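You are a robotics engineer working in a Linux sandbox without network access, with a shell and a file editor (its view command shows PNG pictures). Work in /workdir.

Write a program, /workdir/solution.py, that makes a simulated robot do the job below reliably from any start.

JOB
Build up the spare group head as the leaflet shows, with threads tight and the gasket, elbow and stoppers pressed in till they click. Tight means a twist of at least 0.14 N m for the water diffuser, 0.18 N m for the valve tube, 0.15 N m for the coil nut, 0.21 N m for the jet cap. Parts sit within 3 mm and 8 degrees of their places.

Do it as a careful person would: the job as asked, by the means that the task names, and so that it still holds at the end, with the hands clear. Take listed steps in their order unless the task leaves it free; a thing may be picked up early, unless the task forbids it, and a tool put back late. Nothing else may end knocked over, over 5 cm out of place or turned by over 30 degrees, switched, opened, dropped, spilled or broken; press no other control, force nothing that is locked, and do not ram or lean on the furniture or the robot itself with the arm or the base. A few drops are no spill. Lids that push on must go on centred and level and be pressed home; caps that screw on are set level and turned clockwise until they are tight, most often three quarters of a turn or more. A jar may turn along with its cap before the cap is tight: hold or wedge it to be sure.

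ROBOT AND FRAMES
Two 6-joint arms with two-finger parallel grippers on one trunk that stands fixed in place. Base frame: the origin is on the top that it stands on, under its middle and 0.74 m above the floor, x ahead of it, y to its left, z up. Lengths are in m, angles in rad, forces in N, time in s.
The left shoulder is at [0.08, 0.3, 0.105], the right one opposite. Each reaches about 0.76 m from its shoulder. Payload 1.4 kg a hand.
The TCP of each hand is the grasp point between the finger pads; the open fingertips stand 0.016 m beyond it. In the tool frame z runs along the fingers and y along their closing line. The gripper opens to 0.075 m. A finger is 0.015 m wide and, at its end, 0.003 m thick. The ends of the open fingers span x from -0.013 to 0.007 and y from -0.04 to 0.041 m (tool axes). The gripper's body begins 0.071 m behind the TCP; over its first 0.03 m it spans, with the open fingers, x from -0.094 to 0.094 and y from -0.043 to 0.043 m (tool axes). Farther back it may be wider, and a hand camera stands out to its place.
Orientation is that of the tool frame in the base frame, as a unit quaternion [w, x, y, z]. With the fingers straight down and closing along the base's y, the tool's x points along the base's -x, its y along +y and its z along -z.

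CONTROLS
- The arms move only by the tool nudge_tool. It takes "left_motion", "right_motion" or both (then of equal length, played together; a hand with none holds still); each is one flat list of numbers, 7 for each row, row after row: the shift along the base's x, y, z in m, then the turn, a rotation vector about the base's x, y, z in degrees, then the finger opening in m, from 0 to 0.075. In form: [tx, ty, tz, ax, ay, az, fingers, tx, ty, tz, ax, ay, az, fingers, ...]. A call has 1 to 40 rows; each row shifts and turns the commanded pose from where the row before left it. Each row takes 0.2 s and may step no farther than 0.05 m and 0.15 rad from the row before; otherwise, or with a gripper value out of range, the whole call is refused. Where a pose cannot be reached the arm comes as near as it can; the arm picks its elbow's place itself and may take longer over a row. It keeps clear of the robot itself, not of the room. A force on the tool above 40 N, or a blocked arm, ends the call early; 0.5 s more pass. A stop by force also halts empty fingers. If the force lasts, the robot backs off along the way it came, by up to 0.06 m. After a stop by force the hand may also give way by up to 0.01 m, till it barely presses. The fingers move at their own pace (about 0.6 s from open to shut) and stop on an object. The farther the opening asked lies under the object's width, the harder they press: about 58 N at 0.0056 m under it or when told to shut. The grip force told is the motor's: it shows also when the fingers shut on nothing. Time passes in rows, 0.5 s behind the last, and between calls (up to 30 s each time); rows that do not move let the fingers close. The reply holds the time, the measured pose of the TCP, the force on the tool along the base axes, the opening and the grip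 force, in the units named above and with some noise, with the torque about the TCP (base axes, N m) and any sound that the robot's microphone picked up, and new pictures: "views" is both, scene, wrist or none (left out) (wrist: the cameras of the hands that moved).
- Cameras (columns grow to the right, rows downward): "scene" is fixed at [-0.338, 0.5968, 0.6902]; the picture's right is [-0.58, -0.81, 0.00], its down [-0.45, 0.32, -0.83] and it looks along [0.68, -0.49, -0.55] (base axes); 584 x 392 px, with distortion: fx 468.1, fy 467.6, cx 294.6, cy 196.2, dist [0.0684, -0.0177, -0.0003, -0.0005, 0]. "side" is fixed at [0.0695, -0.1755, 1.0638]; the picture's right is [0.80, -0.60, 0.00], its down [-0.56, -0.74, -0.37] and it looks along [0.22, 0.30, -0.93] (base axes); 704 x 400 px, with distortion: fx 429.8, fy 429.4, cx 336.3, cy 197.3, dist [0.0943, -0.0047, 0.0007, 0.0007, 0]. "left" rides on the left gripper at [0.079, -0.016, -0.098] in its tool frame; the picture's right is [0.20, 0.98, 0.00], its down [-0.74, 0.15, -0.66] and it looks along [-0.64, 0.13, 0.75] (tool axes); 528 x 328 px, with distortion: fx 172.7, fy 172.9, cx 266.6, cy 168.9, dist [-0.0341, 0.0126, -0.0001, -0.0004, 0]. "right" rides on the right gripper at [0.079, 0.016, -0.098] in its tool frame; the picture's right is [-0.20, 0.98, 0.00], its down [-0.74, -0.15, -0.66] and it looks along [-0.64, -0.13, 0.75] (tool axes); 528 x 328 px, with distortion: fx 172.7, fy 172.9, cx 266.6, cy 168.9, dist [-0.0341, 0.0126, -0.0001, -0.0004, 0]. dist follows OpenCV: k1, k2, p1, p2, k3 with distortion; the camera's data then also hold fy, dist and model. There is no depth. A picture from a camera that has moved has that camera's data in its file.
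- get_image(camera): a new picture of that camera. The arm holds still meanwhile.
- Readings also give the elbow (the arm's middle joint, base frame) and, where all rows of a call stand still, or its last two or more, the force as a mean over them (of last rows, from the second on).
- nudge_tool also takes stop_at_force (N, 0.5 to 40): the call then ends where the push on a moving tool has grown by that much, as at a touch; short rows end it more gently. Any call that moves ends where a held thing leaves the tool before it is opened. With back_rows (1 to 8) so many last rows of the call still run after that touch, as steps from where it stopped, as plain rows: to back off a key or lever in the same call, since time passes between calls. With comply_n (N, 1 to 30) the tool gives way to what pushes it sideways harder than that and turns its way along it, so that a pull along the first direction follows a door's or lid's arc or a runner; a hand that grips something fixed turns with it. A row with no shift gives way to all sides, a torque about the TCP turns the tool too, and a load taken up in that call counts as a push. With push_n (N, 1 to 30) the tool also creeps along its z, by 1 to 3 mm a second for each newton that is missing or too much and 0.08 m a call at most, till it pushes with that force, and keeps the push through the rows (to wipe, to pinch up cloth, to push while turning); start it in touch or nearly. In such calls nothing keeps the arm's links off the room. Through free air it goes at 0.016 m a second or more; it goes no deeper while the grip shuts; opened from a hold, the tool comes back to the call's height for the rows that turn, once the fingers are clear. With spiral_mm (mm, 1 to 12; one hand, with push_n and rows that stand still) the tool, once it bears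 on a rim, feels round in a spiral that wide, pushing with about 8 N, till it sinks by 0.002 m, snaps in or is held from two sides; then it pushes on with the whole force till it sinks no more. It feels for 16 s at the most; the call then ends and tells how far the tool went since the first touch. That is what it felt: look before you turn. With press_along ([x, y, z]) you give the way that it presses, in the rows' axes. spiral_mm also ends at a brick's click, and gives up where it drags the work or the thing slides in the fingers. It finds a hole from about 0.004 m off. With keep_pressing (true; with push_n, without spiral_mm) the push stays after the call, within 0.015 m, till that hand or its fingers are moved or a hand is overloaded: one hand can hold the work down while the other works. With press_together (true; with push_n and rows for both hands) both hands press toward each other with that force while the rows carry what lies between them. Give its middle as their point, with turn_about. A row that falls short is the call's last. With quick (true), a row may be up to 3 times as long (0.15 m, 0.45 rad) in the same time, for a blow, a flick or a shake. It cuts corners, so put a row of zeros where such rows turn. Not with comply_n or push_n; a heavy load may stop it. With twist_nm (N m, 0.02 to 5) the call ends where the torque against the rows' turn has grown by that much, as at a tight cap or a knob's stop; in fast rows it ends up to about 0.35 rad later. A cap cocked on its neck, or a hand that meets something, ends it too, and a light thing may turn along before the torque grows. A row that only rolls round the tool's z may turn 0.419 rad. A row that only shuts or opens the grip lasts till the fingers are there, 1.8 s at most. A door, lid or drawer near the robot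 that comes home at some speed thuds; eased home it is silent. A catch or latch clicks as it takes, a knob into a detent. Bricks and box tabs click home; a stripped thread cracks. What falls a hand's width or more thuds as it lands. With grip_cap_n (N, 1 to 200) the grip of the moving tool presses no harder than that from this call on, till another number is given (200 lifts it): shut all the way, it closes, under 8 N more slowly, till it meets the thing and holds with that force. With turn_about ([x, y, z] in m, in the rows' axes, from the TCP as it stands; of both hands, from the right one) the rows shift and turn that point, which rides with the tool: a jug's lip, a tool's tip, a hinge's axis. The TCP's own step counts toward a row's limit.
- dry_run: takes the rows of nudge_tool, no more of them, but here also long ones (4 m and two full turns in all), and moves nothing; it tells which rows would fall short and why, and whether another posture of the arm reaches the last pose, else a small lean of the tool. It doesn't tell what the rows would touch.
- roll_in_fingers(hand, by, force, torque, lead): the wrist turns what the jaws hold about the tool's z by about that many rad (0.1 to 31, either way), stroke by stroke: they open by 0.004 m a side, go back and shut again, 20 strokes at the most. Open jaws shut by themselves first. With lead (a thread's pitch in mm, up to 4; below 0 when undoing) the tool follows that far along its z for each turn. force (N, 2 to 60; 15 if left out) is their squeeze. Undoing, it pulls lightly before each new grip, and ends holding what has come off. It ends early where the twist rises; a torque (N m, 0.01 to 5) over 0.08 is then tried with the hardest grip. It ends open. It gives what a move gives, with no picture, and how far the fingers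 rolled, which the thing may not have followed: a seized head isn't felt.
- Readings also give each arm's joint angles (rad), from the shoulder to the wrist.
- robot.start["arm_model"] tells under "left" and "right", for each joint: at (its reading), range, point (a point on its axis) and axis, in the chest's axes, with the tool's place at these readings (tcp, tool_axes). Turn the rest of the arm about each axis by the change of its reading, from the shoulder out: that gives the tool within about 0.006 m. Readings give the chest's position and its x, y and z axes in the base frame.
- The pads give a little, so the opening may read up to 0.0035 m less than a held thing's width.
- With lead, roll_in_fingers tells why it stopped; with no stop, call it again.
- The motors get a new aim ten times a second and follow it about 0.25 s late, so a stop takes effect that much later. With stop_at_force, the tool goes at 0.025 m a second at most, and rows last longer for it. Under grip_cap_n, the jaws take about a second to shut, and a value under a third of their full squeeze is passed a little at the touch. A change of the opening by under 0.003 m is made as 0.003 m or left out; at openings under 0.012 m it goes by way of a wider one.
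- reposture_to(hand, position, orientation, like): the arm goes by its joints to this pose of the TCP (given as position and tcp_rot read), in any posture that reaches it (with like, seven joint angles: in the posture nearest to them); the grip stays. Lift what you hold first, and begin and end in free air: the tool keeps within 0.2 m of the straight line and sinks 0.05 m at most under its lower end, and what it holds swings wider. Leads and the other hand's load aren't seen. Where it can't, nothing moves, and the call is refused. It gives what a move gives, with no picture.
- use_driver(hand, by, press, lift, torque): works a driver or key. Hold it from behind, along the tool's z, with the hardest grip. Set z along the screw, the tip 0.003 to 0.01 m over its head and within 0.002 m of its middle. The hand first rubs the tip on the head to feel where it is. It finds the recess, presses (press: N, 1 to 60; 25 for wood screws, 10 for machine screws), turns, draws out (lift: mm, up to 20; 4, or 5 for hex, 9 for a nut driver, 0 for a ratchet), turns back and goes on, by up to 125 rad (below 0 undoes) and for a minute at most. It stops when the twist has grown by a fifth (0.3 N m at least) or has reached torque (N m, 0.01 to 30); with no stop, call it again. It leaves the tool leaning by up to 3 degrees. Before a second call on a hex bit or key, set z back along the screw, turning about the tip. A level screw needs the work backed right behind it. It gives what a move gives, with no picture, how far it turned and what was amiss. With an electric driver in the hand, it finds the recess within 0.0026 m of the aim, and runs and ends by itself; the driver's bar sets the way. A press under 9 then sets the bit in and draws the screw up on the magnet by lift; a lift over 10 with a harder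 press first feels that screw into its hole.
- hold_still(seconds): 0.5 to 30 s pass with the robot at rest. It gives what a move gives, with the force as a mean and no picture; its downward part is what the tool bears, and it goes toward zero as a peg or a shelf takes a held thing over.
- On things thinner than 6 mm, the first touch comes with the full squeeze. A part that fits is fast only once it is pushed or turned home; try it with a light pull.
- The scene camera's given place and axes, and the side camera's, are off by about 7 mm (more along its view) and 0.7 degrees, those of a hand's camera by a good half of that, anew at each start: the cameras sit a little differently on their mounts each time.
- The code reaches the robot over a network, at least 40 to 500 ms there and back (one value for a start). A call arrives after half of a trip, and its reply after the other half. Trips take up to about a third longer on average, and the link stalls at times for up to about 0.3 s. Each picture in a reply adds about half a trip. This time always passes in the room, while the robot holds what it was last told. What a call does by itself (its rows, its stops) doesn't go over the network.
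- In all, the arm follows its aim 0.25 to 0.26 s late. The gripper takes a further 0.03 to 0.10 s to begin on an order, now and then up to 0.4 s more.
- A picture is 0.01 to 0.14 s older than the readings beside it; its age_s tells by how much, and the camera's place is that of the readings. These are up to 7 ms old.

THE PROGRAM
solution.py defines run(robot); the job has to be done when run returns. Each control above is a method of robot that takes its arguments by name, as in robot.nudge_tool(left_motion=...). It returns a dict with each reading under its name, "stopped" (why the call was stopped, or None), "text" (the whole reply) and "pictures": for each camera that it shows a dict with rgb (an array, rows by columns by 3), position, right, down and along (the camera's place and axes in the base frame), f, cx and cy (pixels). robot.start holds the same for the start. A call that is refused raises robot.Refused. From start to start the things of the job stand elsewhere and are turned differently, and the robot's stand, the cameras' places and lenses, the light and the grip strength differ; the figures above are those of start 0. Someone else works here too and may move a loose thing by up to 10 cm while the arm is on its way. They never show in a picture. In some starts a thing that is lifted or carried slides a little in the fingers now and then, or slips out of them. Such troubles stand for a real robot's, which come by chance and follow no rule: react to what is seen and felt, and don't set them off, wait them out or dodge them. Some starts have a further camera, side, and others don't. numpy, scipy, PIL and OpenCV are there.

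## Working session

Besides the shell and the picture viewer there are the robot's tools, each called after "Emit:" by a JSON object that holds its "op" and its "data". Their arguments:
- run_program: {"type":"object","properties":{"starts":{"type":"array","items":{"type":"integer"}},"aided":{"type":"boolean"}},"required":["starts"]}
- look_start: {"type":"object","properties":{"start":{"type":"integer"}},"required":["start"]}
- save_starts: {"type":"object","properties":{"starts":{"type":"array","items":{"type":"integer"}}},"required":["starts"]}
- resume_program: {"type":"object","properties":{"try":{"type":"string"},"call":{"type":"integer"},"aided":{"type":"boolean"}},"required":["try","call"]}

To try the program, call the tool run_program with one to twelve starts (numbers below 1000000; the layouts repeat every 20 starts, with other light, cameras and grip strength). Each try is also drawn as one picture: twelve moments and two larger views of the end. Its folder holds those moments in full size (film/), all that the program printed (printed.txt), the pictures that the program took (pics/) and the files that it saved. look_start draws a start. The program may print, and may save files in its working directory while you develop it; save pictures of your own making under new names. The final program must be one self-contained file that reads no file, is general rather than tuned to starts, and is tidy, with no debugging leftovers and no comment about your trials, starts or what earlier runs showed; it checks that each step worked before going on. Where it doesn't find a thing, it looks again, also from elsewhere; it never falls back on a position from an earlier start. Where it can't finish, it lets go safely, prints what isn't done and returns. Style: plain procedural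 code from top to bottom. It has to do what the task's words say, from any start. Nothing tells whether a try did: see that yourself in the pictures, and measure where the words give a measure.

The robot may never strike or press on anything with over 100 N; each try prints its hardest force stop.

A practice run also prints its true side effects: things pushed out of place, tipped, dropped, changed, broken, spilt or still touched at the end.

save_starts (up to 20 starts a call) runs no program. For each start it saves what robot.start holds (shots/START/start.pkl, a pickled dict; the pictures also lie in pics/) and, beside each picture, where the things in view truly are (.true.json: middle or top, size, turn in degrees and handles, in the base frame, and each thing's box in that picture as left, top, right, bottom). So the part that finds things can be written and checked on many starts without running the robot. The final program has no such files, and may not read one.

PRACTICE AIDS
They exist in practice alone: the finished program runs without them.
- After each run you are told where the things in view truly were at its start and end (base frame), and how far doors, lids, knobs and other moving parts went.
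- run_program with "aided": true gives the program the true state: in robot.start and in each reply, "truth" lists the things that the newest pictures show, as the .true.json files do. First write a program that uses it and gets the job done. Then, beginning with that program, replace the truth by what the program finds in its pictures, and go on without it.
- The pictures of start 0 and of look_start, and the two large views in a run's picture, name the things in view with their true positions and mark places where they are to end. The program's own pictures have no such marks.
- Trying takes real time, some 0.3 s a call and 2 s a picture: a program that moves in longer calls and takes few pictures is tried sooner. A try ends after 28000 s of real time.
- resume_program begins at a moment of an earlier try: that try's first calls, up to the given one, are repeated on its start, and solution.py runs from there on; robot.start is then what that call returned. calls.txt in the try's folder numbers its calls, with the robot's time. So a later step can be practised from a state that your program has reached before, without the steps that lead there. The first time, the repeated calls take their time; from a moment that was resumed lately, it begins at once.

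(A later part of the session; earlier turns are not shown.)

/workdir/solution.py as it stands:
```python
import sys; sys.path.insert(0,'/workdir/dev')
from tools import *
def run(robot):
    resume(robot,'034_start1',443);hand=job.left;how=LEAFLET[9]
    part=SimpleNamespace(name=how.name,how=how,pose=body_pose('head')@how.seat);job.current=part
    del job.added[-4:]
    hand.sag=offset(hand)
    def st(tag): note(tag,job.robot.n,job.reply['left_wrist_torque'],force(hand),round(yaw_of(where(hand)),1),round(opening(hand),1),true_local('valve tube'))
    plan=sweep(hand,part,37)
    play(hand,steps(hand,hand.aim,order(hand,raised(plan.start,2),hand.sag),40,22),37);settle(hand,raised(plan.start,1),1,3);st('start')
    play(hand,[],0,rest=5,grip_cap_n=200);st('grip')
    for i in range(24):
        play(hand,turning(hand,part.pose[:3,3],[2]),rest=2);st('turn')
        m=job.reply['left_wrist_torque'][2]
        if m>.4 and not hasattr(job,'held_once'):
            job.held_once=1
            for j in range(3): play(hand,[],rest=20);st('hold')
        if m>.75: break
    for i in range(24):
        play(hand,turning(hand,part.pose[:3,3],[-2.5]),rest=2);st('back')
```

View /workdir/start0/pics/000_side.png

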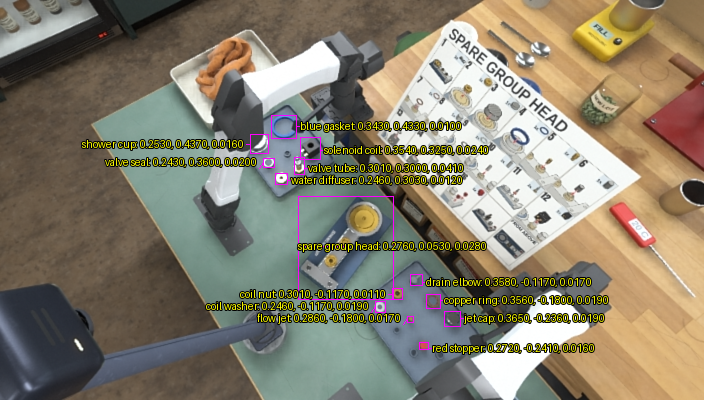

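```bash
cd /workdir; grep -v "obs \|  low \| pick m\| low m\| held " runs/034_start1/notes.txt | cut -c1-190 | head -230
```

```text
  found blue gasket [333. 342.  11.] tilt 0 merit 1.00
  found shower cup [242. 345.  17.] tilt 0 merit 0.89
  found solenoid coil [350. 234.  25.] tilt 0 merit 0.71
  found valve seal [233. 268.  20.] tilt 0 merit 1.07
  found coil washer [ 241. -217.   19.] tilt 0 merit 1.03
  found red stopper [ 229. -315.   17.] tilt 0 merit 1.00
  found red stopper [ 338. -440.   10.] tilt 0 merit 0.94
  found coil nut [ 296. -216.   11.] tilt 0 merit 0.91
  found water diffuser [236. 210.  12.] tilt 0 merit 0.82
  found copper ring [ 352. -279.   19.] tilt 0 merit 0.81
  found valve tube [292. 208.  41.] tilt 0 merit 0.59
  found jet strainer [ 261. -446.   11.] tilt 0 merit 0.84
  found drain elbow [ 347. -215.   17.] tilt 0 merit 0.64
  found jet cap [ 304. -319.   20.] tilt 0 merit 0.55
  found flow jet [ 334. -378.   17.] tilt 0 merit 0.77
  found valve plunger [302. 416.  15.] tilt 0 merit 0.68
STEP water diffuser 22 clock 65.3 11:10:05
 plan 22 left cost 0.1 lean 0 direct
  gripped 30 28.6 34.2 [-0.5  0.7 -1.1]
  over 38 <-71.1 -1.4 z57-69 y-120 t0>
  open 44 <-72.0 0.3 z48-59 y-117 t0>
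  stroke 51 left 0 230 [ 1.2 -1.  -1. ] 28.8 [-0.7, 0.12, 0.05] <-72.0 0.3 z47-59 y15 t0> 
  stroke 57 left 227 230 [ 2.5 -0.4  0. ] 28.4 [-0.6, -0.07, 0.05] <-72.0 0.3 z46-58 y153 t0> 
  stroke 63 left 454 230 [ 1.7 -0.5 -1.1] 29.0 [-0.72, 0.04, 0.06] <-72.0 0.3 z46-57 y-71 t0> 
  stroke 69 left 681 230 [ 1.7 -0.8 -0.4] 28.4 [-0.55, -0.09, 0.06] <-72.0 0.3 z45-56 y64 t0> 
  #74 nudge_tool: stopped in row 24 (left hand): the torque grew by the amount asked; the commanded pose is now the measured one
  stroke 74 left 908 230 [2.2 1.2 0.5] 29.0 [-0.05, 0.08, -0.17] <-72.0 0.3 z44-56 y-113 t0> 
  tighten [0.   0.12 0.16 0.2  0.31 0.32 0.21 0.16 0.27 0.52 0.59] <-72.0 0.3 z44-56 y-118 t0> 
  tight after 1109
DONE water diffuser <-72.0 0.3 z44-56 y-118 t0>
STEP shower cup 87 clock 228.2 11:12:59
 plan 87 left cost 0.0 lean 0 direct
  gripped 95 55.4 12.8 [1.4 0.3 1. ]
  over 103 <-73.4 0.8 z59-80 y-140 t1>
  open 112 <-71.6 -0.5 z40-60 y-140 t0>
  insp 2 m0.50 n0 err [-6.6  3.4  2. ] yaw 90 tilt 0.0/0
  inspect [0.39 0.36 0.4  0.4  0.5  0.48 0.41 0.39 0.38 0.37 0.34 0.32 0.3  0.29] <-71.6 -0.5 z40-60 y-140 t0>
DONE shower cup <-71.6 -0.5 z40-60 y-140 t0>
STEP blue gasket 113 clock 275.7 11:13:56
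 plan 113 left cost 0.0 lean 0 direct
  gripped 120 7.7 6.1 [-0.6  0.  -2.1]
  over 128 <-73.3 -1.5 z62-73 y-150 t1>
  open 133 <-72.0 0.3 z43-51 y-150 t0>
  push 137 [-0.4  0.7  9.7] [ 0.   1.7 -1. ] <-72.0 0.3 z43-51 y-150 t0>
  push 138 [-0.  -0.9  6.5] [ 0.2 -0.1  0.9] <-72.0 0.3 z43-51 y-150 t0>
  push 139 [0.7 0.7 2. ] [-1.  -1.8  0.1] <-72.0 0.3 z43-51 y-150 t0>
  push 140 [0.1 0.2 0.3] [ 0.4 -1.   4.7] <-72.0 0.3 z42-51 y-150 t0>
  push 141 [-0.5 -0.1  0.5] [0.8 0.  6.1] <-72.0 0.3 z42-51 y-150 t0>
  push 142 [-0.3  0.1  0. ] [ 0.1 -0.4  8.4] <-72.0 0.3 z42-51 y-150 t0>
  push 143 [-0.2  0.  -0.4] [ 0.7 -0.4 12. ] <-72.0 0.3 z42-51 y-150 t0>
  push 144 [-0.   0.1 -0.9] [ 0.1  0.6 12.9] <-72.0 0.3 z42-51 y-150 t1>
  #145 nudge_tool: heard: snap
  push 145 [-0.3 -0.1 -1.9] [ 1.3 -1.5 15. ] <-72.0 0.3 z41-50 y-150 t0>
DONE blue gasket <-72.0 0.3 z41-50 y-150 t0>
STEP flow jet 146 clock 334.4 11:15:13
 plan 146 right cost 0.1 lean 0 direct
 plan 149 right cost 0.0 lean 0 direct
  gripped 159 9.9 35.4 [0.1 0.1 0.6]
  over 167 <63.5 0.9 z57-80 y106 t0>
  open 176 <63.5 0.9 z40-62 y107 t0>
  insp -1 m0.19 n0 err [-5.4  2.4 -1. ] yaw 53 tilt 0.0/0
  inspect [ 0.18  0.19  0.15  0.13  0.14  0.12  0.08  0.06  0.04  0.01 -0.03 -0.05 -0.02  0.  ] <63.5 0.9 z40-62 y107 t0>
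  insp -1 m0.22 n0 err [-5.3  2.3 -1. ] yaw 53 tilt 0.0/0
  insp -1 m0.22 n0 err [-5.3  2.3 -1. ] yaw 53 tilt 0.0/0
  inspect [ 0.21  0.22  0.21  0.19  0.18  0.17  0.14  0.09  0.06  0.03  0.01 -0.01 -0.01 -0.  ] <63.5 0.9 z40-62 y107 t0>
  elsewhere []
DONE flow jet <63.5 0.9 z40-62 y107 t0>
STEP jet strainer 179 clock 396.1 11:16:22
 plan 179 right cost 0.0 lean 0 direct
  gripped 186 14.7 23.0 [-0.1  0.2 -1. ]
  over 193 <64.0 0.0 z64-87 y-37 t2>
  open 201 <64.4 1.4 z48-70 y-37 t0>
  insp 0 m0.21 n0 err [-6.3  2.3  0. ] yaw 147 tilt 0.0/0
  inspect [0.16 0.18 0.21 0.19 0.2  0.19 0.17 0.14 0.14 0.14 0.08 0.04 0.03 0.03] <64.4 1.4 z48-70 y-37 t0>
DONE jet strainer <64.4 1.4 z48-70 y-37 t0>
STEP copper ring 202 clock 438.2 11:17:11
 plan 202 right cost 0.7 lean 0 direct
  gripped 212 29.0 22.3 [-0.7  0.   0.3]
  over 218 <63.5 0.9 z71-74 y-79 t0>
  open 227 <63.5 0.9 z46-59 y-78 t16>
  insp 1 m0.40 n0 err [-5.4  2.2 -2.7] yaw 89 tilt 0.0/16
  inspect [0.   0.39 0.38 0.4  0.38 0.38 0.37 0.31 0.31 0.3  0.26 0.24 0.22 0.19] <63.5 0.9 z46-59 y-78 t16>
DONE copper ring <63.5 0.9 z46-59 y-78 t16>
STEP jet cap 228 clock 480.3 11:18:08
 plan 228 right cost 0.0 lean 0 direct
  gripped 238 27.9 35.4 [-0.  -0.2 -0.3]
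  over 246 <64.0 0.0 z71-98 y-20 t1>
  open 254 <64.0 0.0 z54-80 y-20 t0>
  stroke 261 right 0 230 [-0.7  0.6 -1.5] 27.9 [-0.32, -0.25, 0.07] <64.0 0.0 z53-80 y110 t0> 
  stroke 268 right 228 230 [-1.   1.2 -1. ] 27.9 [-0.5, 0.29, 0.03] <64.0 0.0 z52-79 y-132 t0> 
  stroke 274 right 456 230 [-0.9  0.7 -1.1] 27.9 [0.14, -0.44, 0.01] <64.0 0.0 z52-78 y-11 t0> 
  stroke 280 right 683 230 [-0.8  1.1 -1.1] 27.9 [0.08, -0.06, 0.06] <64.0 0.0 z51-77 y108 t0> 
  #285 nudge_tool: stopped in row 17 (right hand): the torque grew by the amount asked; the commanded pose is now the measured one
  stroke 285 right 911 230 [-1.3  0.1 -1.1] 27.9 [-0.07, -0.17, -0.13] <64.0 0.0 z50-76 y-21 t0> 
  tighten [0.   0.04 0.35 0.51 0.59] <64.0 0.0 z50-76 y-25 t0> 
  tight after 1032
DONE jet cap <64.0 0.0 z50-76 y-25 t0>
STEP valve seal 292 clock 596.7 11:21:20
 plan 292 left cost 0.0 lean 0 direct
  gripped 300 26.4 35.9 [-1.   0.5 -1.3]
  over 308 <8.5 -1.3 z59-63 y-109 t1>
  #312 nudge_tool: the left tool went since the first touch: [0.0002, 0.0001, -0.0001]
  felt 312 [0.5 0.4 7.3] [-2.  -0.1  7.3] <8.5 -1.3 z56-59 y-110 t1>
  peck 312 7.3 9
  peck 318 4.4 8
  open 325 <8.1 -0.4 z52-56 y-109 t2>
  insp 3 m0.52 n0 err [-5.9  3.4 -1.2] yaw 90 tilt 0.0/2
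  inspect [0.23 0.28 0.35 0.4  0.47 0.52 0.51 0.49 0.47 0.41 0.33 0.24 0.22] <8.1 -0.4 z52-56 y-109 t2>
DONE valve seal <8.1 -0.4 z52-56 y-109 t2>
STEP valve plunger 326 clock 668.4 11:24:14
 plan 326 left cost 0.5 lean 0 direct
TROUBLE 328 the valve plunger is not where it was <-152.2 428.6 z0-28 y-159 t0>
  candidate [304. 416.   0.] 0.78 <-152.2 428.6 z0-28 y-159 t0>
  found valve plunger [304. 416.  14.] tilt 0 merit 0.78
 plan 334 left cost 0.5 lean 0 direct
  gripped 344 9.5 36.1 [-0.7  0.7 -3.8]
  over 352 <6.7 0.1 z53-81 y152 t1>
  open 359 <8.1 -0.4 z48-76 y152 t0>
  insp 10 m0.17 n0 err [-6.   3.3 10. ] yaw -171 tilt 0.0/0
  inspect [0.1  0.11 0.11 0.12 0.13 0.12 0.13 0.13 0.14 0.13 0.13 0.17 0.17] <8.1 -0.4 z48-76 y152 t0>
  insp -1 m0.14 n0 err [-5.9  3.4 -1. ] yaw -171 tilt 0.0/0
  insp -1 m0.14 n0 err [-5.9  3.4 -1. ] yaw -171 tilt 0.0/0
  inspect [0.14 0.14 0.13 0.13 0.11 0.09 0.1  0.08 0.08 0.06 0.06 0.09 0.07] <8.1 -0.4 z48-76 y152 t0>
  elsewhere [(array([257., -97.,  14.]), np.float64(0.48)), (array([223., -80.,  14.]), np.float64(0.47))]
DONE valve plunger <8.1 -0.4 z48-76 y152 t0>
STEP valve tube 363 clock 751.3 11:26:04
 plan 363 left cost 0.8 lean 0 direct
  gripped 374 26.2 35.6 [-0.3  0.  -3.8]
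  over 382 <6.7 0.1 z69-139 y-70 t2>
  open 392 <8.1 -0.4 z55-124 y-70 t0>
  stroke 398 left 0 230 [ 1.5 -0.3 -1. ] 25.7 [-0.19, -0.05, 0.06] <8.1 -0.4 z55-124 y65 t0> 
  stroke 405 left 227 230 [ 0.8 -0.5 -2.9] 25.3 [-0.49, -0.07, 0.08] <8.1 -0.4 z54-123 y-164 t0> 
  stroke 412 left 454 230 [-0.5 -1.2 -4.5] 26.0 [-0.05, 0.01, 0.14] <8.1 -0.4 z53-122 y-16 t0> 
  stroke 419 left 681 230 [ 0.8 -0.8 -5.7] 26.6 [-0.12, -0.01, 0.2] <8.1 -0.4 z52-121 y150 t0> 
  #426 nudge_tool: stopped in row 15 (left hand): the torque grew by the amount asked; the commanded pose is now the measured one
  stroke 426 left 908 230 [ 0.6 -1.6 -6.9] 26.4 [-0.03, 0.08, -0.06] <8.1 -0.4 z51-120 y48 t0> 
  tighten [0.   0.08 0.17 0.15 0.15 0.17] <8.1 -0.4 z51-120 y39 t0> 
  #438 nudge_tool: stopped in row 16 (left hand): the torque grew by the amount asked; the commanded pose is now the measured one
  stroke 438 left 1027 230 [-0.5  0.5 -1. ] 25.3 [-0.02, 0.05, 0.02] <8.1 -0.4 z51-120 y-74 t0> 
  tighten [0.   0.29 0.51 0.6 ] <8.1 -0.4 z51-120 y-76 t0> 
  tight after 1138
DONE valve tube <8.1 -0.4 z51-120 y-76 t0>
STEP solenoid coil 444 clock 922.4 11:33:32
 plan 444 left cost 7.6 lean 15 direct
  gripped 454 35.9 35.0 [ 0.1  0.7 -0.8]
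  over 461 <6.3 -5.8 z121-158 y-1 t1>
  peck 467 35.9 9
  peck 471 36.2 8
  peck 475 36.0 7
  open 487 <7.2 -5.3 z61-97 y-1 t0>
  insp -1 m0.49 n0 err [-3.   7.7 -1. ] yaw 1 tilt 0.0/0
  inspect [0.38 0.49 0.47 0.45 0.42 0.36 0.28 0.2  0.16 0.15 0.14 0.12 0.13 0.12] <7.2 -5.3 z61-97 y-1 t0>
DONE solenoid coil <7.2 -5.3 z61-97 y-1 t0>
STEP coil washer 488 clock 994.6 11:35:32
 plan 488 right cost 0.9 lean 5 direct
  gripped 494 21.3 35.4 [ 0.2  0.3 -0.7]
  over 499 <6.7 0.1 z122-124 y-31 t0>
  open 510 <7.6 0.5 z97-99 y-31 t0>
  insp 2 m0.59 n0 err [-5.9  2.5  2. ] yaw 92 tilt 0.0/0
  inspect [0.   0.55 0.52 0.55 0.59 0.51 0.47 0.36 0.24 0.16 0.1  0.07 0.07 0.07] <7.6 0.5 z97-99 y-31 t0>
DONE coil washer <7.6 0.5 z97-99 y-31 t0>
STEP coil nut 511 clock 1038.1 11:36:46
 plan 511 right cost 0.9 lean 5 direct
  gripped 518 22.2 35.6 [-1.  -0.6 -0.7]
  over 526 <6.3 -1.3 z124-133 y-30 t0>
  open 534 <8.1 -0.4 z107-117 y-31 t0>
  stroke 541 right 0 230 [-1.1  0.5 -1.8] 23.8 [-0.04, -0.05, 0.04] <8.1 -0.4 z106-116 y101 t0> <7.2 -5.3 z61-97 y-1 t0>
  stroke 548 right 228 230 [-0.  -0.8 -2.1] 23.5 [-0.07, 0.0, 0.04] <8.1 -0.4 z106-115 y-127 t0> <7.2 -5.3 z61-97 y-1 t0>
  stroke 553 right 455 230 [ 0.1 -0.7 -1.6] 23.3 [0.08, -0.18, 0.06] <8.1 -0.4 z105-114 y5 t0> <7.2 -5.3 z61-97 y-1 t0>
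  stroke 559 right 683 230 [-1.   0.4 -2.1] 23.1 [0.03, 0.03, 0.04] <8.1 -0.4 z104-113 y135 t0> <7.2 -5.3 z61-97 y-1 t0>
  stroke 564 right 911 230 [-0.2 -0.8 -2.6] 22.0 [0.27, 0.03, 0.07] <8.1 -0.4 z103-112 y-99 t0> <7.2 -5.3 z61-97 y-1 t0>
  stroke 569 right 1139 230 [-1.   0.3 -1.8] 22.0 [-0.2, 0.18, 0.02] <8.1 -0.4 z102-111 y35 t0> <7.2 -5.3 z61-97 y-1 t0>
  stroke 573 right 1367 230 [-0.4 -0.6 -2.3] 22.0 [0.06, -0.19, 0.03] <8.1 -0.4 z101-110 y171 t0> <7.2 -5.3 z61-97 y-1 t0>
  stroke 580 right 1594 230 [-0.5 -0.4 -1.3] 22.0 [-0.04, 0.02, 0.04] <8.1 -0.4 z100-109 y-54 t0> <7.2 -5.3 z61-97 y-1 t0>
  stroke 585 right 1822 230 [-0.6 -0.2 -1.9] 22.0 [0.07, -0.02, 0.03] <8.1 -0.4 z99-108 y85 t0> <7.2 -5.3 z61-97 y-1 t0>
  #591 nudge_tool: stopped in row 17 (right hand): the torque grew by the amount asked; the commanded pose is now the measured one
  stroke 591 right 2046 230 [-1.3 -0.4 -0.8] 22.0 [-0.16, -0.08, -0.02] <8.1 -0.4 z98-108 y-39 t0> <6.7 -4.4 z61-97 y-6 t0>
  tighten [0.   0.1  0.19 0.27 0.28 0.33 0.36 0.37 0.42 0.47] <8.1 -0.4 z98-108 y-55 t0> <5.9 -4.9 z61-97 y-12 t0>
  tight after 2186
DONE coil nut <8.1 -0.4 z98-108 y-55 t0>
STEP drain elbow 603 clock 1247.8 11:43:03
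 plan 603 right cost 1.2 lean 5 direct
  gripped 610 15.8 59.9 [-0.2 -0.1 -1. ]
  over 618 <9.3 5.9 z122-144 y-4 t0>
  push 624 [-0.2  0.2  1.9] [0.1 0.5 7.3] <8.9 6.8 z111-132 y-4 t1>
  push 625 [-0.3 -0.   1.6] [ 0.8  0.8 10.2] <8.9 6.8 z111-132 y-4 t1>
  push 626 [ 0.3 -0.3  1.1] [-0.6  0.7 12.5] <8.9 6.8 z111-132 y-4 t1>
  push 627 [-0.4  0.5  1. ] [ 0.4 -0.4 14.8] <8.9 6.8 z111-132 y-4 t1>
  push 628 [ 0.  -0.1  0.4] [-0.3  0.8 17.5] <8.9 6.8 z111-132 y-4 t1>
  #629 nudge_tool: heard: snap
  push 629 [ 0.1  0.  -0.5] [-1.   0.  20.2] <8.9 6.8 z110-131 y-4 t1>
  open 631 <8.9 6.8 z110-131 y-4 t0>
DONE drain elbow <8.9 6.8 z110-131 y-4 t0>
STEP red stopper 631 clock 1295.5 11:44:32
 plan 631 right cost 0.2 lean 0 direct
  gripped 641 15.4 59.9 [-0.3  1.  -0.1]
  over 649 <109.3 32.1 z45-66 y-150 t2>
  push 654 [0.2 0.2 1.1] [0.6 1.2 5.2] <109.3 32.1 z38-59 y-150 t1>
  push 655 [-0.3  0.3  0.7] [0.6 0.8 9.1] <109.3 32.1 z38-58 y-150 t1>
  push 656 [-0.3  0.2  0.3] [-0.7  0.1  7.5] <109.3 32.1 z38-59 y-150 t2>
  push 657 [ 0.4 -0.8  0. ] [-1.9 -0.7 10. ] <109.3 32.1 z38-58 y-150 t2>
  push 658 [ 0.4 -0.5 -0.3] [-0.8  0.6 11.6] <109.3 32.1 z38-58 y-149 t1>
  push 659 [ 0.4 -0.4 -0.8] [ 0.   0.9 15.8] <109.3 32.1 z38-58 y-149 t1>
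  #660 nudge_tool: heard: snap
  push 660 [ 0.2 -0.3 -1.9] [ 0.3  0.4 18. ] <109.3 32.1 z37-57 y-150 t1>
  open 662 <109.3 32.1 z37-57 y-149 t0>
DONE red stopper <109.3 32.1 z37-57 y-149 t0>
STEP red stopper 662 clock 1347.7 11:46:12
 plan 662 right cost 0.0 lean 0 direct
  gripped 671 15.2 60.7 [-0.   0.2 -0.7]
  over 679 <109.3 32.1 z37-57 y-149 t0>
  push 684 [ 0.4 -0.3  0.7] [0.1 0.7 8.9] <109.3 32.1 z37-57 y-149 t0>
  push 685 [-0.7  0.2  0.5] [0.2 1.3 9.4] <109.3 32.1 z37-57 y-149 t0>
  push 686 [-0.3 -0.2  0.1] [ 0.2  0.1 11.9] <109.3 32.1 z37-57 y-149 t0>
  push 687 [ 0.1  0.1 -0.2] [-0.1 -0.4 13.7] <109.3 32.1 z37-57 y-149 t0>
  push 688 [-0.1  0.9 -0.7] [ 0.2  0.4 14.9] <109.3 32.1 z37-57 y-149 t0>
  #689 nudge_tool: heard: snap
  push 689 [-0.1  0.4 -1.8] [-0.3  0.9 18.3] <109.3 32.1 z37-57 y-149 t0>
  open 691 <109.3 32.1 z37-57 y-149 t0>
DONE red stopper <109.3 32.1 z37-57 y-149 t0>
END 692 1401.6 []
```

```bash
cd /workdir; cat runs/035_start0/solution.py; for k in 0 1 2 5; do echo == $k; cut -c1-170 runs/035_start$k/notes.txt | head -40; done
```

```text
import sys; sys.path.insert(0,'/workdir/dev')
from tools import *
def run(robot):
    start_job(Logged(robot));k=my_start();survey();rng=np.random.default_rng(k)
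    try:
      for name in ('valve seal','copper ring'):
        p=part_named(name);STEP(p);how=p.how
        for _ in range(3):
            try: hand,seat=fetch(p);break
            except Trouble as t: note('TROUBLE',t);recover(p)
        goal=line_up(hand,seat);rim={'valve seal':56,'copper ring':54}[name]-how.seat[2,3]
        for trial in range(8):
            off=np.r_[rng.uniform(-2,2,2)*(trial>0),0];spot=at(*off)@goal;L=(3,5)[trial%2]
            settle(hand,raised(spot,rim+4),.7,3)
            lower(hand,raised(spot,-2),2,L)
            look(hand,rest=1)
            note('T',trial,'L',L,'n',job.robot.n,'contact',(where(hand)-goal)[:3,3].round(1),'lag %.1f'%lag(hand)[2],force(hand),true_local(name))
            for r in (3,4.5,6,6):
                if height_over(hand,goal)<rim-2.5: break
                wiggle(hand,r);note('T   wig',r,(where(hand)-goal)[:3,3].round(1),'lag %.1f'%lag(hand)[2],force(hand),true_local(name))
                if lag(hand)[2]<L and height_over(hand,goal)>=rim-2.5:
                    lower(hand,raised(at(*(where(hand)-goal)[:2,3])@goal,-2),2,L);note('T   low',(where(hand)-goal)[:3,3].round(1),'lag %.1f'%lag(hand)[2],force(hand),true_local(name))
            if height_over(hand,goal)<rim-2.5:
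                lower(hand,raised(at(*(where(hand)-goal)[:2,3])@goal,-1),3,16);note('T   in',(where(hand)-goal)[:3,3].round(1),'lag %.1f'%lag(hand)[2],force(hand),true_local(name))
            if trial<7: move(hand,raised(at(*(where(hand)-goal)[:2,3])@goal,rim+6),pace=4)
        release(hand);move(hand,raised(where(hand),30));DONE(p);add_to_head(p)
    except Exception: note('FAILED',traceback.format_exc()[-900:])
    flush()
== 0
  found blue gasket [347. 437.  10.] tilt 0 merit 1.00
  found solenoid coil [362. 328.  25.] tilt 0 merit 0.79
  found shower cup [256. 442.  16.] tilt 0 merit 0.77
  found valve seal [245. 364.  20.] tilt 0 merit 1.05
  found red stopper [ 273. -243.   16.] tilt 0 merit 1.04
  found coil washer [ 247. -118.   19.] tilt 0 merit 1.00
  found red stopper [ 250. -346.   11.] tilt 0 merit 0.97
  found copper ring [ 357. -182.   20.] tilt 0 merit 0.86
  found water diffuser [248. 307.  12.] tilt 0 merit 0.86
  found coil nut [ 302. -118.   11.] tilt 0 merit 0.83
  found valve tube [304. 303.  41.] tilt 0 merit 0.61
  found jet strainer [ 316. -347.   11.] tilt 0 merit 0.83
  found drain elbow [ 352. -119.   17.] tilt 0 merit 0.66
  found jet cap [ 366. -238.   20.] tilt 0 merit 0.49
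  found valve plunger [301. 508.  14.] tilt 0 merit 0.70
  found flow jet [ 287. -182.   18.] tilt 0 merit 0.63
STEP valve seal 22 clock 56.6 12:01:05
 plan 22 left cost 0.0 lean 0 direct
   obs left tray m0.72 n171 [-1.7 -0.   0.5  0.2  0.6  0.1] chi 5
  pick m0.69 n99 err [1.7 3.4 0.9] yaw 90 tilt 0.0/0
  gripped 32 26.3 36.5 [-0.   0.3  0.2]
  low m0.56 n86 err [1.8 2.7 0.8] yaw 88 tilt 0.0/0
  held [0.5 0. ]:0.33 m0.30 n86 err [2.3 2.6 1.3] yaw 88 tilt 0.1/0
  held [0. 0.]:0.40 m0.40 n86 err [2.4 2.4 2.3] yaw 88 tilt 0.2/1
   obs head m0.50 n795 [-0.1 -0.   1.5  0.8 -0.1  0.4] chi 9
  held [0.5 0. ]:0.52 m0.51 n86 err [1.6 2.5 2.2] yaw 89 tilt 0.6/1
   obs head m0.49 n831 [ 0.   0.   1.1  0.7 -0.1  0.3] chi 6
  over 40 <6.6 1.2 z59-63 y2 t1>
  low 43 [-0.8 -0.4 12.3] lag 0.6 [-0.3 -0.4 -0.5] <7.3 -0.0 z57-61 y1 t1>
  low 44 [ 0.1  0.2 10.9] lag 1.2 [-0.1  1.2 -0.7] <7.3 -0.0 z56-59 y1 t1>
  low 45 [0.1 0.3 9.9] lag 2.2 [ 0.3 -0.2  1.6] <7.6 1.0 z55-59 y2 t1>
  low 46 [-0.1 -0.2  9.9] lag 4.2 [ 0.4 -1.   2.7] <7.6 1.0 z55-59 y2 t1>
T 0 L 3 n 47 contact [-0.5 -0.3  7.9] lag 4.2 [-0.2 -0.6  1.9] <7.6 1.0 z55-59 y2 t1>
T   wig 3 [-0.1  0.1  7.5] lag 3.8 [-0.2 -1.1  1.9] <7.6 1.0 z55-58 y2 t1>
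T   wig 4.5 [0.1 0.2 7.1] lag 3.4 [-2.1  1.3  1.3] <7.6 1.0 z54-58 y2 t1>
T   wig 6 [-0.5 -0.2  6.9] lag 3.2 [-0.3  0.4  1.1] <7.6 1.0 z54-58 y2 t1>
T   wig 6 [-0.7 -0.3  6.6] lag 2.9 [-0.3  0.9  0.4] <7.6 1.0 z54-57 y3 t1>
  low 52 [ 0.1 -0.1  8.5] lag 4.8 [-1.   0.6  1.5] <7.6 1.0 z54-57 y3 t1>
T   low [-0.6 -0.4  6.5] lag 4.8 [-1.   0.6  1.5] <7.6 1.0 z54-57 y3 t1>
T 1 L 5 n 57 contact [-3.  -2.5 17.8] lag 6.0 [-0.1 -0.3  0.3] <10.0 2.3 z65-68 y3 t1>
== 1
  found blue gasket [332. 342.  11.] tilt 0 merit 0.99
  found shower cup [242. 345.  17.] tilt 0 merit 0.88
  found solenoid coil [350. 233.  25.] tilt 0 merit 0.69
  found valve seal [232. 267.  20.] tilt 0 merit 1.06
  found coil washer [ 241. -217.   19.] tilt 0 merit 1.03
  found red stopper [ 229. -315.   17.] tilt 0 merit 1.00
  found red stopper [ 338. -440.   11.] tilt 0 merit 0.94
  found coil nut [ 296. -216.   11.] tilt 0 merit 0.93
  found water diffuser [236. 210.  12.] tilt 0 merit 0.82
  found copper ring [ 353. -279.   20.] tilt 0 merit 0.79
  found valve tube [292. 208.  41.] tilt 0 merit 0.58
  found jet strainer [ 261. -445.   11.] tilt 0 merit 0.83
  found drain elbow [ 347. -215.   17.] tilt 0 merit 0.65
  found jet cap [ 304. -319.   20.] tilt 0 merit 0.55
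  found flow jet [ 334. -378.   17.] tilt 0 merit 0.75
  found valve plunger [302. 416.  15.] tilt 0 merit 0.68
STEP valve seal 22 clock 65.2 12:01:11
 plan 22 left cost 0.0 lean 0 direct
   obs left tray m0.65 n176 [-2.1  0.3  1.2  0.1  1.1 -0.2] chi 13
  pick m0.72 n107 err [-11.9   7.3   1.9] yaw 90 tilt 0.0/0
  gripped 30 26.4 35.5 [-0.7  0.5 -1.5]
  low m0.51 n95 err [-11.9   6.7   1.9] yaw 90 tilt 0.1/0
  held [-0.5 -0. ]:0.37 m0.36 n95 err [-12.2   7.    1.9] yaw 90 tilt 0.3/0
  held [-0.5 -0. ]:0.40 m0.39 n95 err [-8.2  6.3  7. ] yaw 89 tilt 0.1/1
   obs head m0.43 n546 [-1.4  0.6  5.1 -0.6  0.1 -0.2] chi 28
  held [0. 0.]:0.45 m0.45 n95 err [-7.4  4.8  5.1] yaw 89 tilt 0.6/1
   obs head m0.47 n547 [-1.1  0.6  2.8 -0.1 -0.3 -0. ] chi 11
  over 36 <8.5 -1.3 z57-60 y-109 t1>
  low 38 [ 0.2 -0.5 13.5] lag 1.8 [ 0.9 -2.2  0.5] <9.4 -0.8 z58-61 y-109 t1>
  low 39 [ 0.6 -0.6 13.4] lag 3.8 [ 0.6 -1.3  0.5] <9.4 -0.8 z58-62 y-109 t1>
T 0 L 3 n 40 contact [ 0.5 -0.6 11.4] lag 3.8 [-0.3  0.6 -0.2] <9.4 -0.8 z58-62 y-109 t1>
T   wig 3 [-0.5  0.1  9.5] lag 1.8 [-1.1  3.  -1.2] <8.9 0.1 z56-60 y-108 t1>
  low 42 [ 2.1  0.5 11.2] lag 3.5 [-2.1  1.3 -1.5] <9.8 0.5 z56-60 y-109 t1>
T   low [1.6 0.7 9.2] lag 3.5 [-2.1  1.3 -1.5] <9.8 0.5 z56-60 y-109 t1>
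T   wig 4.5 [ 0.3 -0.1  9.1] lag 3.5 [-0.6  1.  -1.1] <9.8 0.5 z56-59 y-109 t1>
T   wig 6 [ 1.1 -0.1  9.2] lag 3.6 [-0.3  0.6 -0.2] <10.7 1.0 z56-59 y-108 t1>
T   wig 6 [0.7 0.4 9.1] lag 3.5 [-1.7  1.3 -0.3] <9.8 0.5 z56-60 y-108 t1>
  low 50 [ 0.1 -0.6 14.4] lag 2.7 [-1.3  0.3  0. ] <7.6 0.5 z59-63 y-108 t1>
  low 51 [ 0.4 -0.8 13.6] lag 3.9 [-0.2  0.3  0.5] <7.6 0.5 z58-62 y-108 t1>
  low 52 [-0.7 -0.3 11.6] lag 3.9 [ 2.2 -1.9  1.7] <7.1 1.4 z56-60 y-108 t1>
== 2
  found blue gasket [339. 378.  10.] tilt 0 merit 1.02
  found shower cup [249. 377.  16.] tilt 0 merit 0.84
  found solenoid coil [360. 270.  24.] tilt 0 merit 0.66
  found valve seal [242. 299.  20.] tilt 0 merit 1.01
  found red stopper [ 238. -258.   16.] tilt 0 merit 1.01
  found coil washer [ 247. -170.   19.] tilt 0 merit 0.91
  found red stopper [ 311. -323.   16.] tilt 0 merit 0.90
  found water diffuser [248. 242.  12.] tilt 0 merit 0.84
  found copper ring [ 357. -234.   19.] tilt 0 merit 0.83
  found coil nut [ 302. -171.   11.] tilt 0 merit 0.77
  found valve tube [304. 241.  40.] tilt 0 merit 0.49
  found jet strainer [ 302. -234.   17.] tilt 0 merit 0.70
  found drain elbow [ 352. -171.   16.] tilt 0 merit 0.63
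  found jet cap [ 245. -344.   20.] tilt 0 merit 0.51
  found valve plunger [355. 322.  20.] tilt 0 merit 0.70
  found flow jet [ 285. -275.   17.] tilt 0 merit 0.69
STEP valve seal 22 clock 55.3 12:01:23
 plan 22 left cost 0.0 lean 0 direct
   obs left tray m0.67 n175 [-1.6 -0.3  0.4  0.2  0.6 -0.2] chi 5
  pick m0.74 n98 err [2.7 1.9 1. ] yaw 87 tilt 0.1/0
  gripped 28 27.0 36.6 [-1.2 -0.1 -1.5]
  low m0.50 n87 err [3.4 1.8 1. ] yaw 87 tilt 0.2/0
  held [ 0. -2.]:0.36 m0.32 n87 err [2.9 1.4 2. ] yaw 87 tilt 0.6/0
  held [-0.5 -0. ]:0.38 m0.37 n87 err [-0.2 -0.1  3.9] yaw 86 tilt 0.1/1
   obs head m0.54 n851 [ 0.1  1.2  1.6 -1.   0.2 -0.3] chi 17
  held [0. 0.]:0.45 m0.45 n87 err [ 1.  -0.1  3. ] yaw 86 tilt 0.4/1
   obs head m0.54 n876 [-0.4  1.6  2.3  0.2  0.5 -0.3] chi 10
  over 36 <7.3 -0.1 z58-61 y153 t0>
  low 40 [-0.5  0.5 11.3] lag -0.4 [-1.3  1.6 -1.1] <7.5 -1.1 z57-60 y153 t0>
  low 41 [ 0.2  0.7 11.3] lag 1.6 [0.  0.8 0.1] <7.5 -1.1 z57-60 y153 t0>
  low 42 [ 1.4 -0.3 10.1] lag 2.4 [-0.7  0.4 -0.7] <6.8 -2.3 z56-59 y153 t0>
  low 43 [ 0.9 -0.5 10.3] lag 4.6 [-0.5  0.6  2.7] <6.8 -2.3 z56-59 y152 t0>
T 0 L 3 n 44 contact [ 0.9 -0.5  8.3] lag 4.6 [ 0.7 -0.8  1.9] <6.8 -2.3 z56-59 y152 t0>
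T   wig 3 [ 0.5 -0.6  8.2] lag 4.5 [ 0.3 -1.4  2.2] <6.6 -1.3 z56-59 y152 t0>
T   wig 4.5 [-0.2 -0.5  8.1] lag 4.4 [-0.8 -0.2  2.2] <6.3 -0.4 z56-59 y152 t0>
T   wig 6 [-0.5  1.2  7. ] lag 3.3 [-0.4  0.3  1.2] <8.5 -0.8 z54-58 y152 t1>
T   wig 6 [-0.4  1.2  6.8] lag 3.1 [-0.3  0.7  1.7] <8.5 -0.8 z54-58 y152 t1>
  low 53 [ 6.3 -8.2 26.6] lag 14.6 [-0.6  0.7 -0.7] <-1.0 -11.7 z71-76 y153 t4>
T 1 L 5 n 54 contact [  7.3 -10.   24.7] lag 14.7 [ 0.4 -0.2 -0.6] <-1.0 -11.7 z71-76 y153 t4>
T   wig 3 [ 6.7 -9.5 21.9] lag 11.9 [ 0.4 -0.8 -0.5] <-1.3 -10.7 z69-73 y153 t3>
== 5
  found blue gasket [290. 335.  10.] tilt 0 merit 1.05
  found shower cup [200. 339.  16.] tilt 0 merit 0.90
  found solenoid coil [306. 226.  24.] tilt 0 merit 0.72
  found valve seal [189. 261.  20.] tilt 0 merit 1.05
  found coil washer [ 192. -220.   20.] tilt 0 merit 0.97
  found red stopper [ 300. -340.   16.] tilt 0 merit 0.96
  found coil nut [ 247. -220.   11.] tilt 0 merit 0.93
  found red stopper [ 237. -382.   16.] tilt 0 merit 0.90
  found copper ring [ 302. -283.   19.] tilt 0 merit 0.83
  found water diffuser [193. 204.  12.] tilt 0 merit 0.71
  found valve tube [247. 201.  41.] tilt 0 merit 0.59
  found jet strainer [ 201. -451.   11.] tilt 0 merit 0.83
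  found drain elbow [ 298. -220.   17.] tilt 0 merit 0.68
  found jet cap [ 236. -339.   19.] tilt 0 merit 0.58
  found flow jet [ 287. -394.   17.] tilt 0 merit 0.72
  found valve plunger [248. 258.  20.] tilt 0 merit 0.66
STEP valve seal 22 clock 67.4 12:00:42
 plan 22 left cost 0.2 lean 0 direct
   obs left tray m0.69 n179 [-1.2 -0.   0.  -0.4  0.7  0. ] chi 5
  pick m0.76 n99 err [-4.3  0.8  0.7] yaw 90 tilt 0.0/0
  gripped 32 26.4 32.5 [ 0.8 -0.6  0.1]
  low m0.62 n92 err [-4.5  0.8  0.6] yaw 90 tilt 0.1/0
  held [0. 0.]:0.38 m0.38 n92 err [-4.2  0.5  0.5] yaw 90 tilt 0.1/0
  held [-0.5 -0. ]:0.42 m0.40 n92 err [-2.7  0.7  2.5] yaw 89 tilt 0.0/1
   obs head m0.46 n862 [ 0.2  0.4  1.6 -0.7  0.1  0.2] chi 8
  held [-0.5 -0. ]:0.47 m0.46 n93 err [-3.   0.6  2.7] yaw 89 tilt 0.2/1
   obs head m0.45 n914 [ 0.3  0.   1.2 -0.6 -0.1  0.2] chi 5
  over 40 <5.8 -1.5 z58-61 y171 t1>
  low 43 [-0.2 -0.2 12.1] lag 0.4 [ 1.2 -0.3  0.3] <5.8 -1.5 z57-61 y171 t1>
  low 44 [-0.9  0.3 10.3] lag 0.6 [ 0.5 -1.2  2.8] <6.1 -0.5 z56-59 y171 t1>
  low 45 [-0.9  0.3 10.6] lag 2.9 [ 1.8 -2.2  2.3] <6.1 -0.5 z56-59 y171 t1>
  low 46 [ 0.3  0.8 10.3] lag 4.6 [-0.5 -0.7  2.2] <6.1 -0.5 z56-59 y171 t1>
T 0 L 3 n 47 contact [0.4 0.9 8.3] lag 4.6 [ 0.4 -0.7  1.7] <6.1 -0.5 z56-59 y171 t1>
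T   wig 3 [0.4 1.1 7.8] lag 4.1 [-1.3  0.2  0.5] <7.3 0.2 z55-59 y172 t1>
T   wig 4.5 [0.7 1.6 7.4] lag 3.7 [ 0.1 -0.6  2.2] <7.3 0.2 z54-59 y172 t2>
T   wig 6 [0.4 1.1 6.8] lag 3.1 [-0.3  1.4  0.8] <7.3 0.2 z54-59 y172 t3>
T   wig 6 [0.8 1.4 6.7] lag 3.0 [-0.4  0.1  0.5] <7.3 0.2 z53-58 y172 t3>
  low 56 [ 0.1 -1.3 21.9] lag 10.3 [0.4 0.6 1.2] <6.3 -3.6 z65-72 y172 t5>
T 1 L 5 n 57 contact [ 0.2 -2.2 19.8] lag 10.2 [-0.6  1.4 -1.3] <6.3 -3.6 z65-72 y172 t5>
T   wig 3 [ 0.2 -5.8 21.8] lag 12.2 [ 0.9  0.4 -0.4] <4.4 -7.3 z67-74 y172 t6>
```

```bash
cd /workdir; grep -n "TROUBLE" -B3 runs/034_start3/notes.txt | cut -c1-220 | head -60; for k in 2 5; do grep "tighten\|tight after\|^DONE coil nut\|^DONE drain" runs/034_start$k/notes.txt | cut -c1-200; grep "stroke" runs/034_start$k/notes.txt | tail -2 | cut -c1-200; done
```

```text
194-  low 261 [-1.5 -2.3  3.1] lag 7.6 [-1.1 -0.2  5.1] <65.9 3.4 z55-81 y0 t1>
195-  open 263 <66.9 6.9 z47-84 y1 t17>
196-   obs head m0.48 n370 [-0.7 -0.2  1.5  0.4  0.2 -0. ] chi 4
197:TROUBLE 271 row 1 steps farther than a row can; nothing moved <60.9 6.1 z48-83 y16 t16>
198-  #274 nudge_tool: right hand out of reach, approached as far as the arm can: row 1 (row 1: joint 6 at its end (1 is at the shoulder); short by 0.001 m and 0.07 rad)
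199:TROUBLE 274 the right arm fell short <58.8 -0.8 z48-83 y67 t14>
200-  #275 nudge_tool: right hand out of reach, approached as far as the arm can: row 3 (row 3: joint 6 at its end (1 is at the shoulder); short by 0.007 m and 0.017 rad)
201:TROUBLE 275 the right arm fell short <58.8 -0.8 z48-83 y67 t14>
202-  #276 nudge_tool: right hand out of reach, approached as far as the arm can: row 3 (row 3: joint 6 at its end (1 is at the shoulder); short by 0.006 m and 0.017 rad)
203:TROUBLE 276 the right arm fell short <58.8 -0.8 z48-83 y67 t14>
204-  #277 nudge_tool: right hand out of reach, approached as far as the arm can: row 3 (row 3: joint 6 at its end (1 is at the shoulder); short by 0.006 m and 0.017 rad)
205:TROUBLE 277 the right arm fell short <58.8 -0.8 z48-83 y67 t14>
206-  #278 nudge_tool: right hand out of reach, approached as far as the arm can: row 3 (row 3: joint 6 at its end (1 is at the shoulder); short by 0.006 m and 0.017 rad)
207:TROUBLE 278 the right arm fell short <58.8 -0.8 z48-83 y67 t14>
208-  #279 nudge_tool: right hand out of reach, approached as far as the arm can: row 3 (row 3: joint 6 at its end (1 is at the shoulder); short by 0.006 m and 0.017 rad)
209:TROUBLE 279 the right arm fell short <58.8 -0.8 z48-83 y67 t14>
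210-  #280 nudge_tool: right hand out of reach, approached as far as the arm can: row 3 (row 3: joint 6 at its end (1 is at the shoulder); short by 0.007 m and 0.017 rad)
211:TROUBLE 280 the right arm fell short <58.8 -0.8 z48-83 y67 t14>
  tighten [0.   0.16 0.21 0.2  0.21 0.44 0.43] <-72.3 -0.7 z44-56 y125 t0> 
  tight after 1096
  tighten [0.   0.22 0.27 0.41 0.48 0.55] <64.0 0.6 z50-76 y-177 t0> 
  tight after 1119
  tighten [0.   0.1  0.28 0.22 0.25 0.26 0.4  0.48 0.62] <8.2 0.1 z51-120 y152 t0> 
  tight after 1096
  tighten [0.   0.17 0.33 0.4  0.44] <8.5 -0.8 z98-108 y-154 t0> <7.6 -5.2 z61-97 y0 t0>
  tight after 2170
DONE coil nut <8.5 -0.8 z98-108 y-154 t0>
DONE drain elbow <8.6 6.5 z110-131 y-1 t0>
  stroke 577 left 1818 230 [-0.1 -1.6  0.5] 23.1 [-0.12, 0.06, 0.03] <8.5 -0.8 z99-108 y-24 t0> <7.6 -5.2 z61-97 y0 t0>
  stroke 583 left 2045 230 [ 0.5  0.5 -0.2] 22.3 [0.0, -0.05, -0.05] <8.5 -0.8 z98-108 y-148 t0> <7.6 -5.2 z61-97 y1 t0>
  tighten [0.   0.18 0.21 0.19 0.39 0.45] <-72.3 -0.5 z44-56 y-169 t0> 
  tight after 1084
  tighten [0.   0.14 0.33 0.44 0.52] <63.8 -0.4 z50-76 y-147 t0> 
  tight after 1092
  tighten [0.   0.13 0.13 0.13 0.19 0.19] <7.0 -0.7 z53-122 y7 t0> 
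  tighten [0.   0.12 0.15 0.22 0.25 0.3  0.37 0.43 0.5 ] <7.3 0.2 z51-120 y-62 t0> 
  tight after 1375
  tighten [0.   0.13 0.21 0.26 0.33 0.36 0.36 0.49 0.45] <7.3 0.2 z98-108 y-82 t0> <8.0 -5.1 z61-97 y-4 t0>
  tight after 2178
DONE coil nut <7.0 -0.7 z98-108 y-82 t0>
DONE drain elbow <8.7 6.1 z110-131 y-8 t0>
  stroke 648 right 1822 230 [-0.5  0.6 -0.5] 22.0 [-0.24, 0.2, 0.05] <7.0 -0.7 z99-108 y50 t0> <8.0 -5.1 z61-97 y0 t0>
  stroke 653 right 2046 230 [-0.4 -0.4 -0.9] 22.0 [0.06, -0.07, -0.05] <7.0 -0.7 z98-108 y-68 t0> <8.0 -5.1 z61-97 y0 t0>
```

```bash
cd /workdir; grep -h "peck\|^STEP" runs/034_start[0-5]/notes.txt | awk '/^STEP/{name=$2" "$3} /peck/{c[name]++; h[name]=h[name]" "$3} END{for(n in c) print n, c[n], h[n]}'; grep "TROUBLE\|gripped" runs/034_start0/notes.txt | tail -18 | cut -c1-150
```

```text
red stopper 2  9.0 6.1
solenoid coil 3  35.9 36.2 36.0
valve tube 2  3.8 3.2
valve seal 24  7.5 7.1 6.9 6.8 6.8 6.9 6.8 6.4 6.0 5.5 5.1 7.1 7.3 7.1 7.1 6.8 6.8 6.4 6.8 6.6 7.3 4.4 7.5 7.3
jet strainer 3  8.0 8.0 8.0
shower cup 1  19.0
  gripped 190 15.1 22.4 [-0.5 -0.9 -1.8]
  gripped 232 28.6 22.1 [0.1 0.6 0. ]
  gripped 262 28.2 37.8 [-10.7  -3.7  -5.5]
  gripped 334 26.2 36.8 [1.6 0.3 1.6]
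TROUBLE 396 the valve seal does not go on <6.9 2.2 z50-62 y6 t13>
TROUBLE 456 the valve seal does not go on <14.2 2.2 z56-59 y5 t0>
  gripped 482 0.0 7.9 [ 3.9 -3.   1.5]
TROUBLE 482 the fingers missed the valve seal <-50.0 97.6 z0-3 y14 t0>
  gripped 496 0.0 10.8 [ 5.7 -1.9  2.5]
TROUBLE 496 the fingers missed the valve seal <-50.3 96.6 z0-3 y14 t0>
  gripped 510 0.0 7.5 [ 2.4 -2.9  6. ]
TROUBLE 510 the fingers missed the valve seal <-50.0 97.6 z0-3 y14 t0>
  gripped 524 0.0 10.0 [ 2.  -2.2  6.1]
TROUBLE 524 the fingers missed the valve seal <-50.0 97.6 z0-3 y14 t0>
  gripped 538 0.0 44.1 [ 3.4 -3.7  5.8]
TROUBLE 538 the fingers missed the valve seal <-50.0 97.6 z0-3 y14 t0>
  gripped 551 0.0 7.5 [ 3.1 -1.3  4.8]
TROUBLE 551 the fingers missed the valve seal <-48.3 100.2 z0-3 y14 t0>
```

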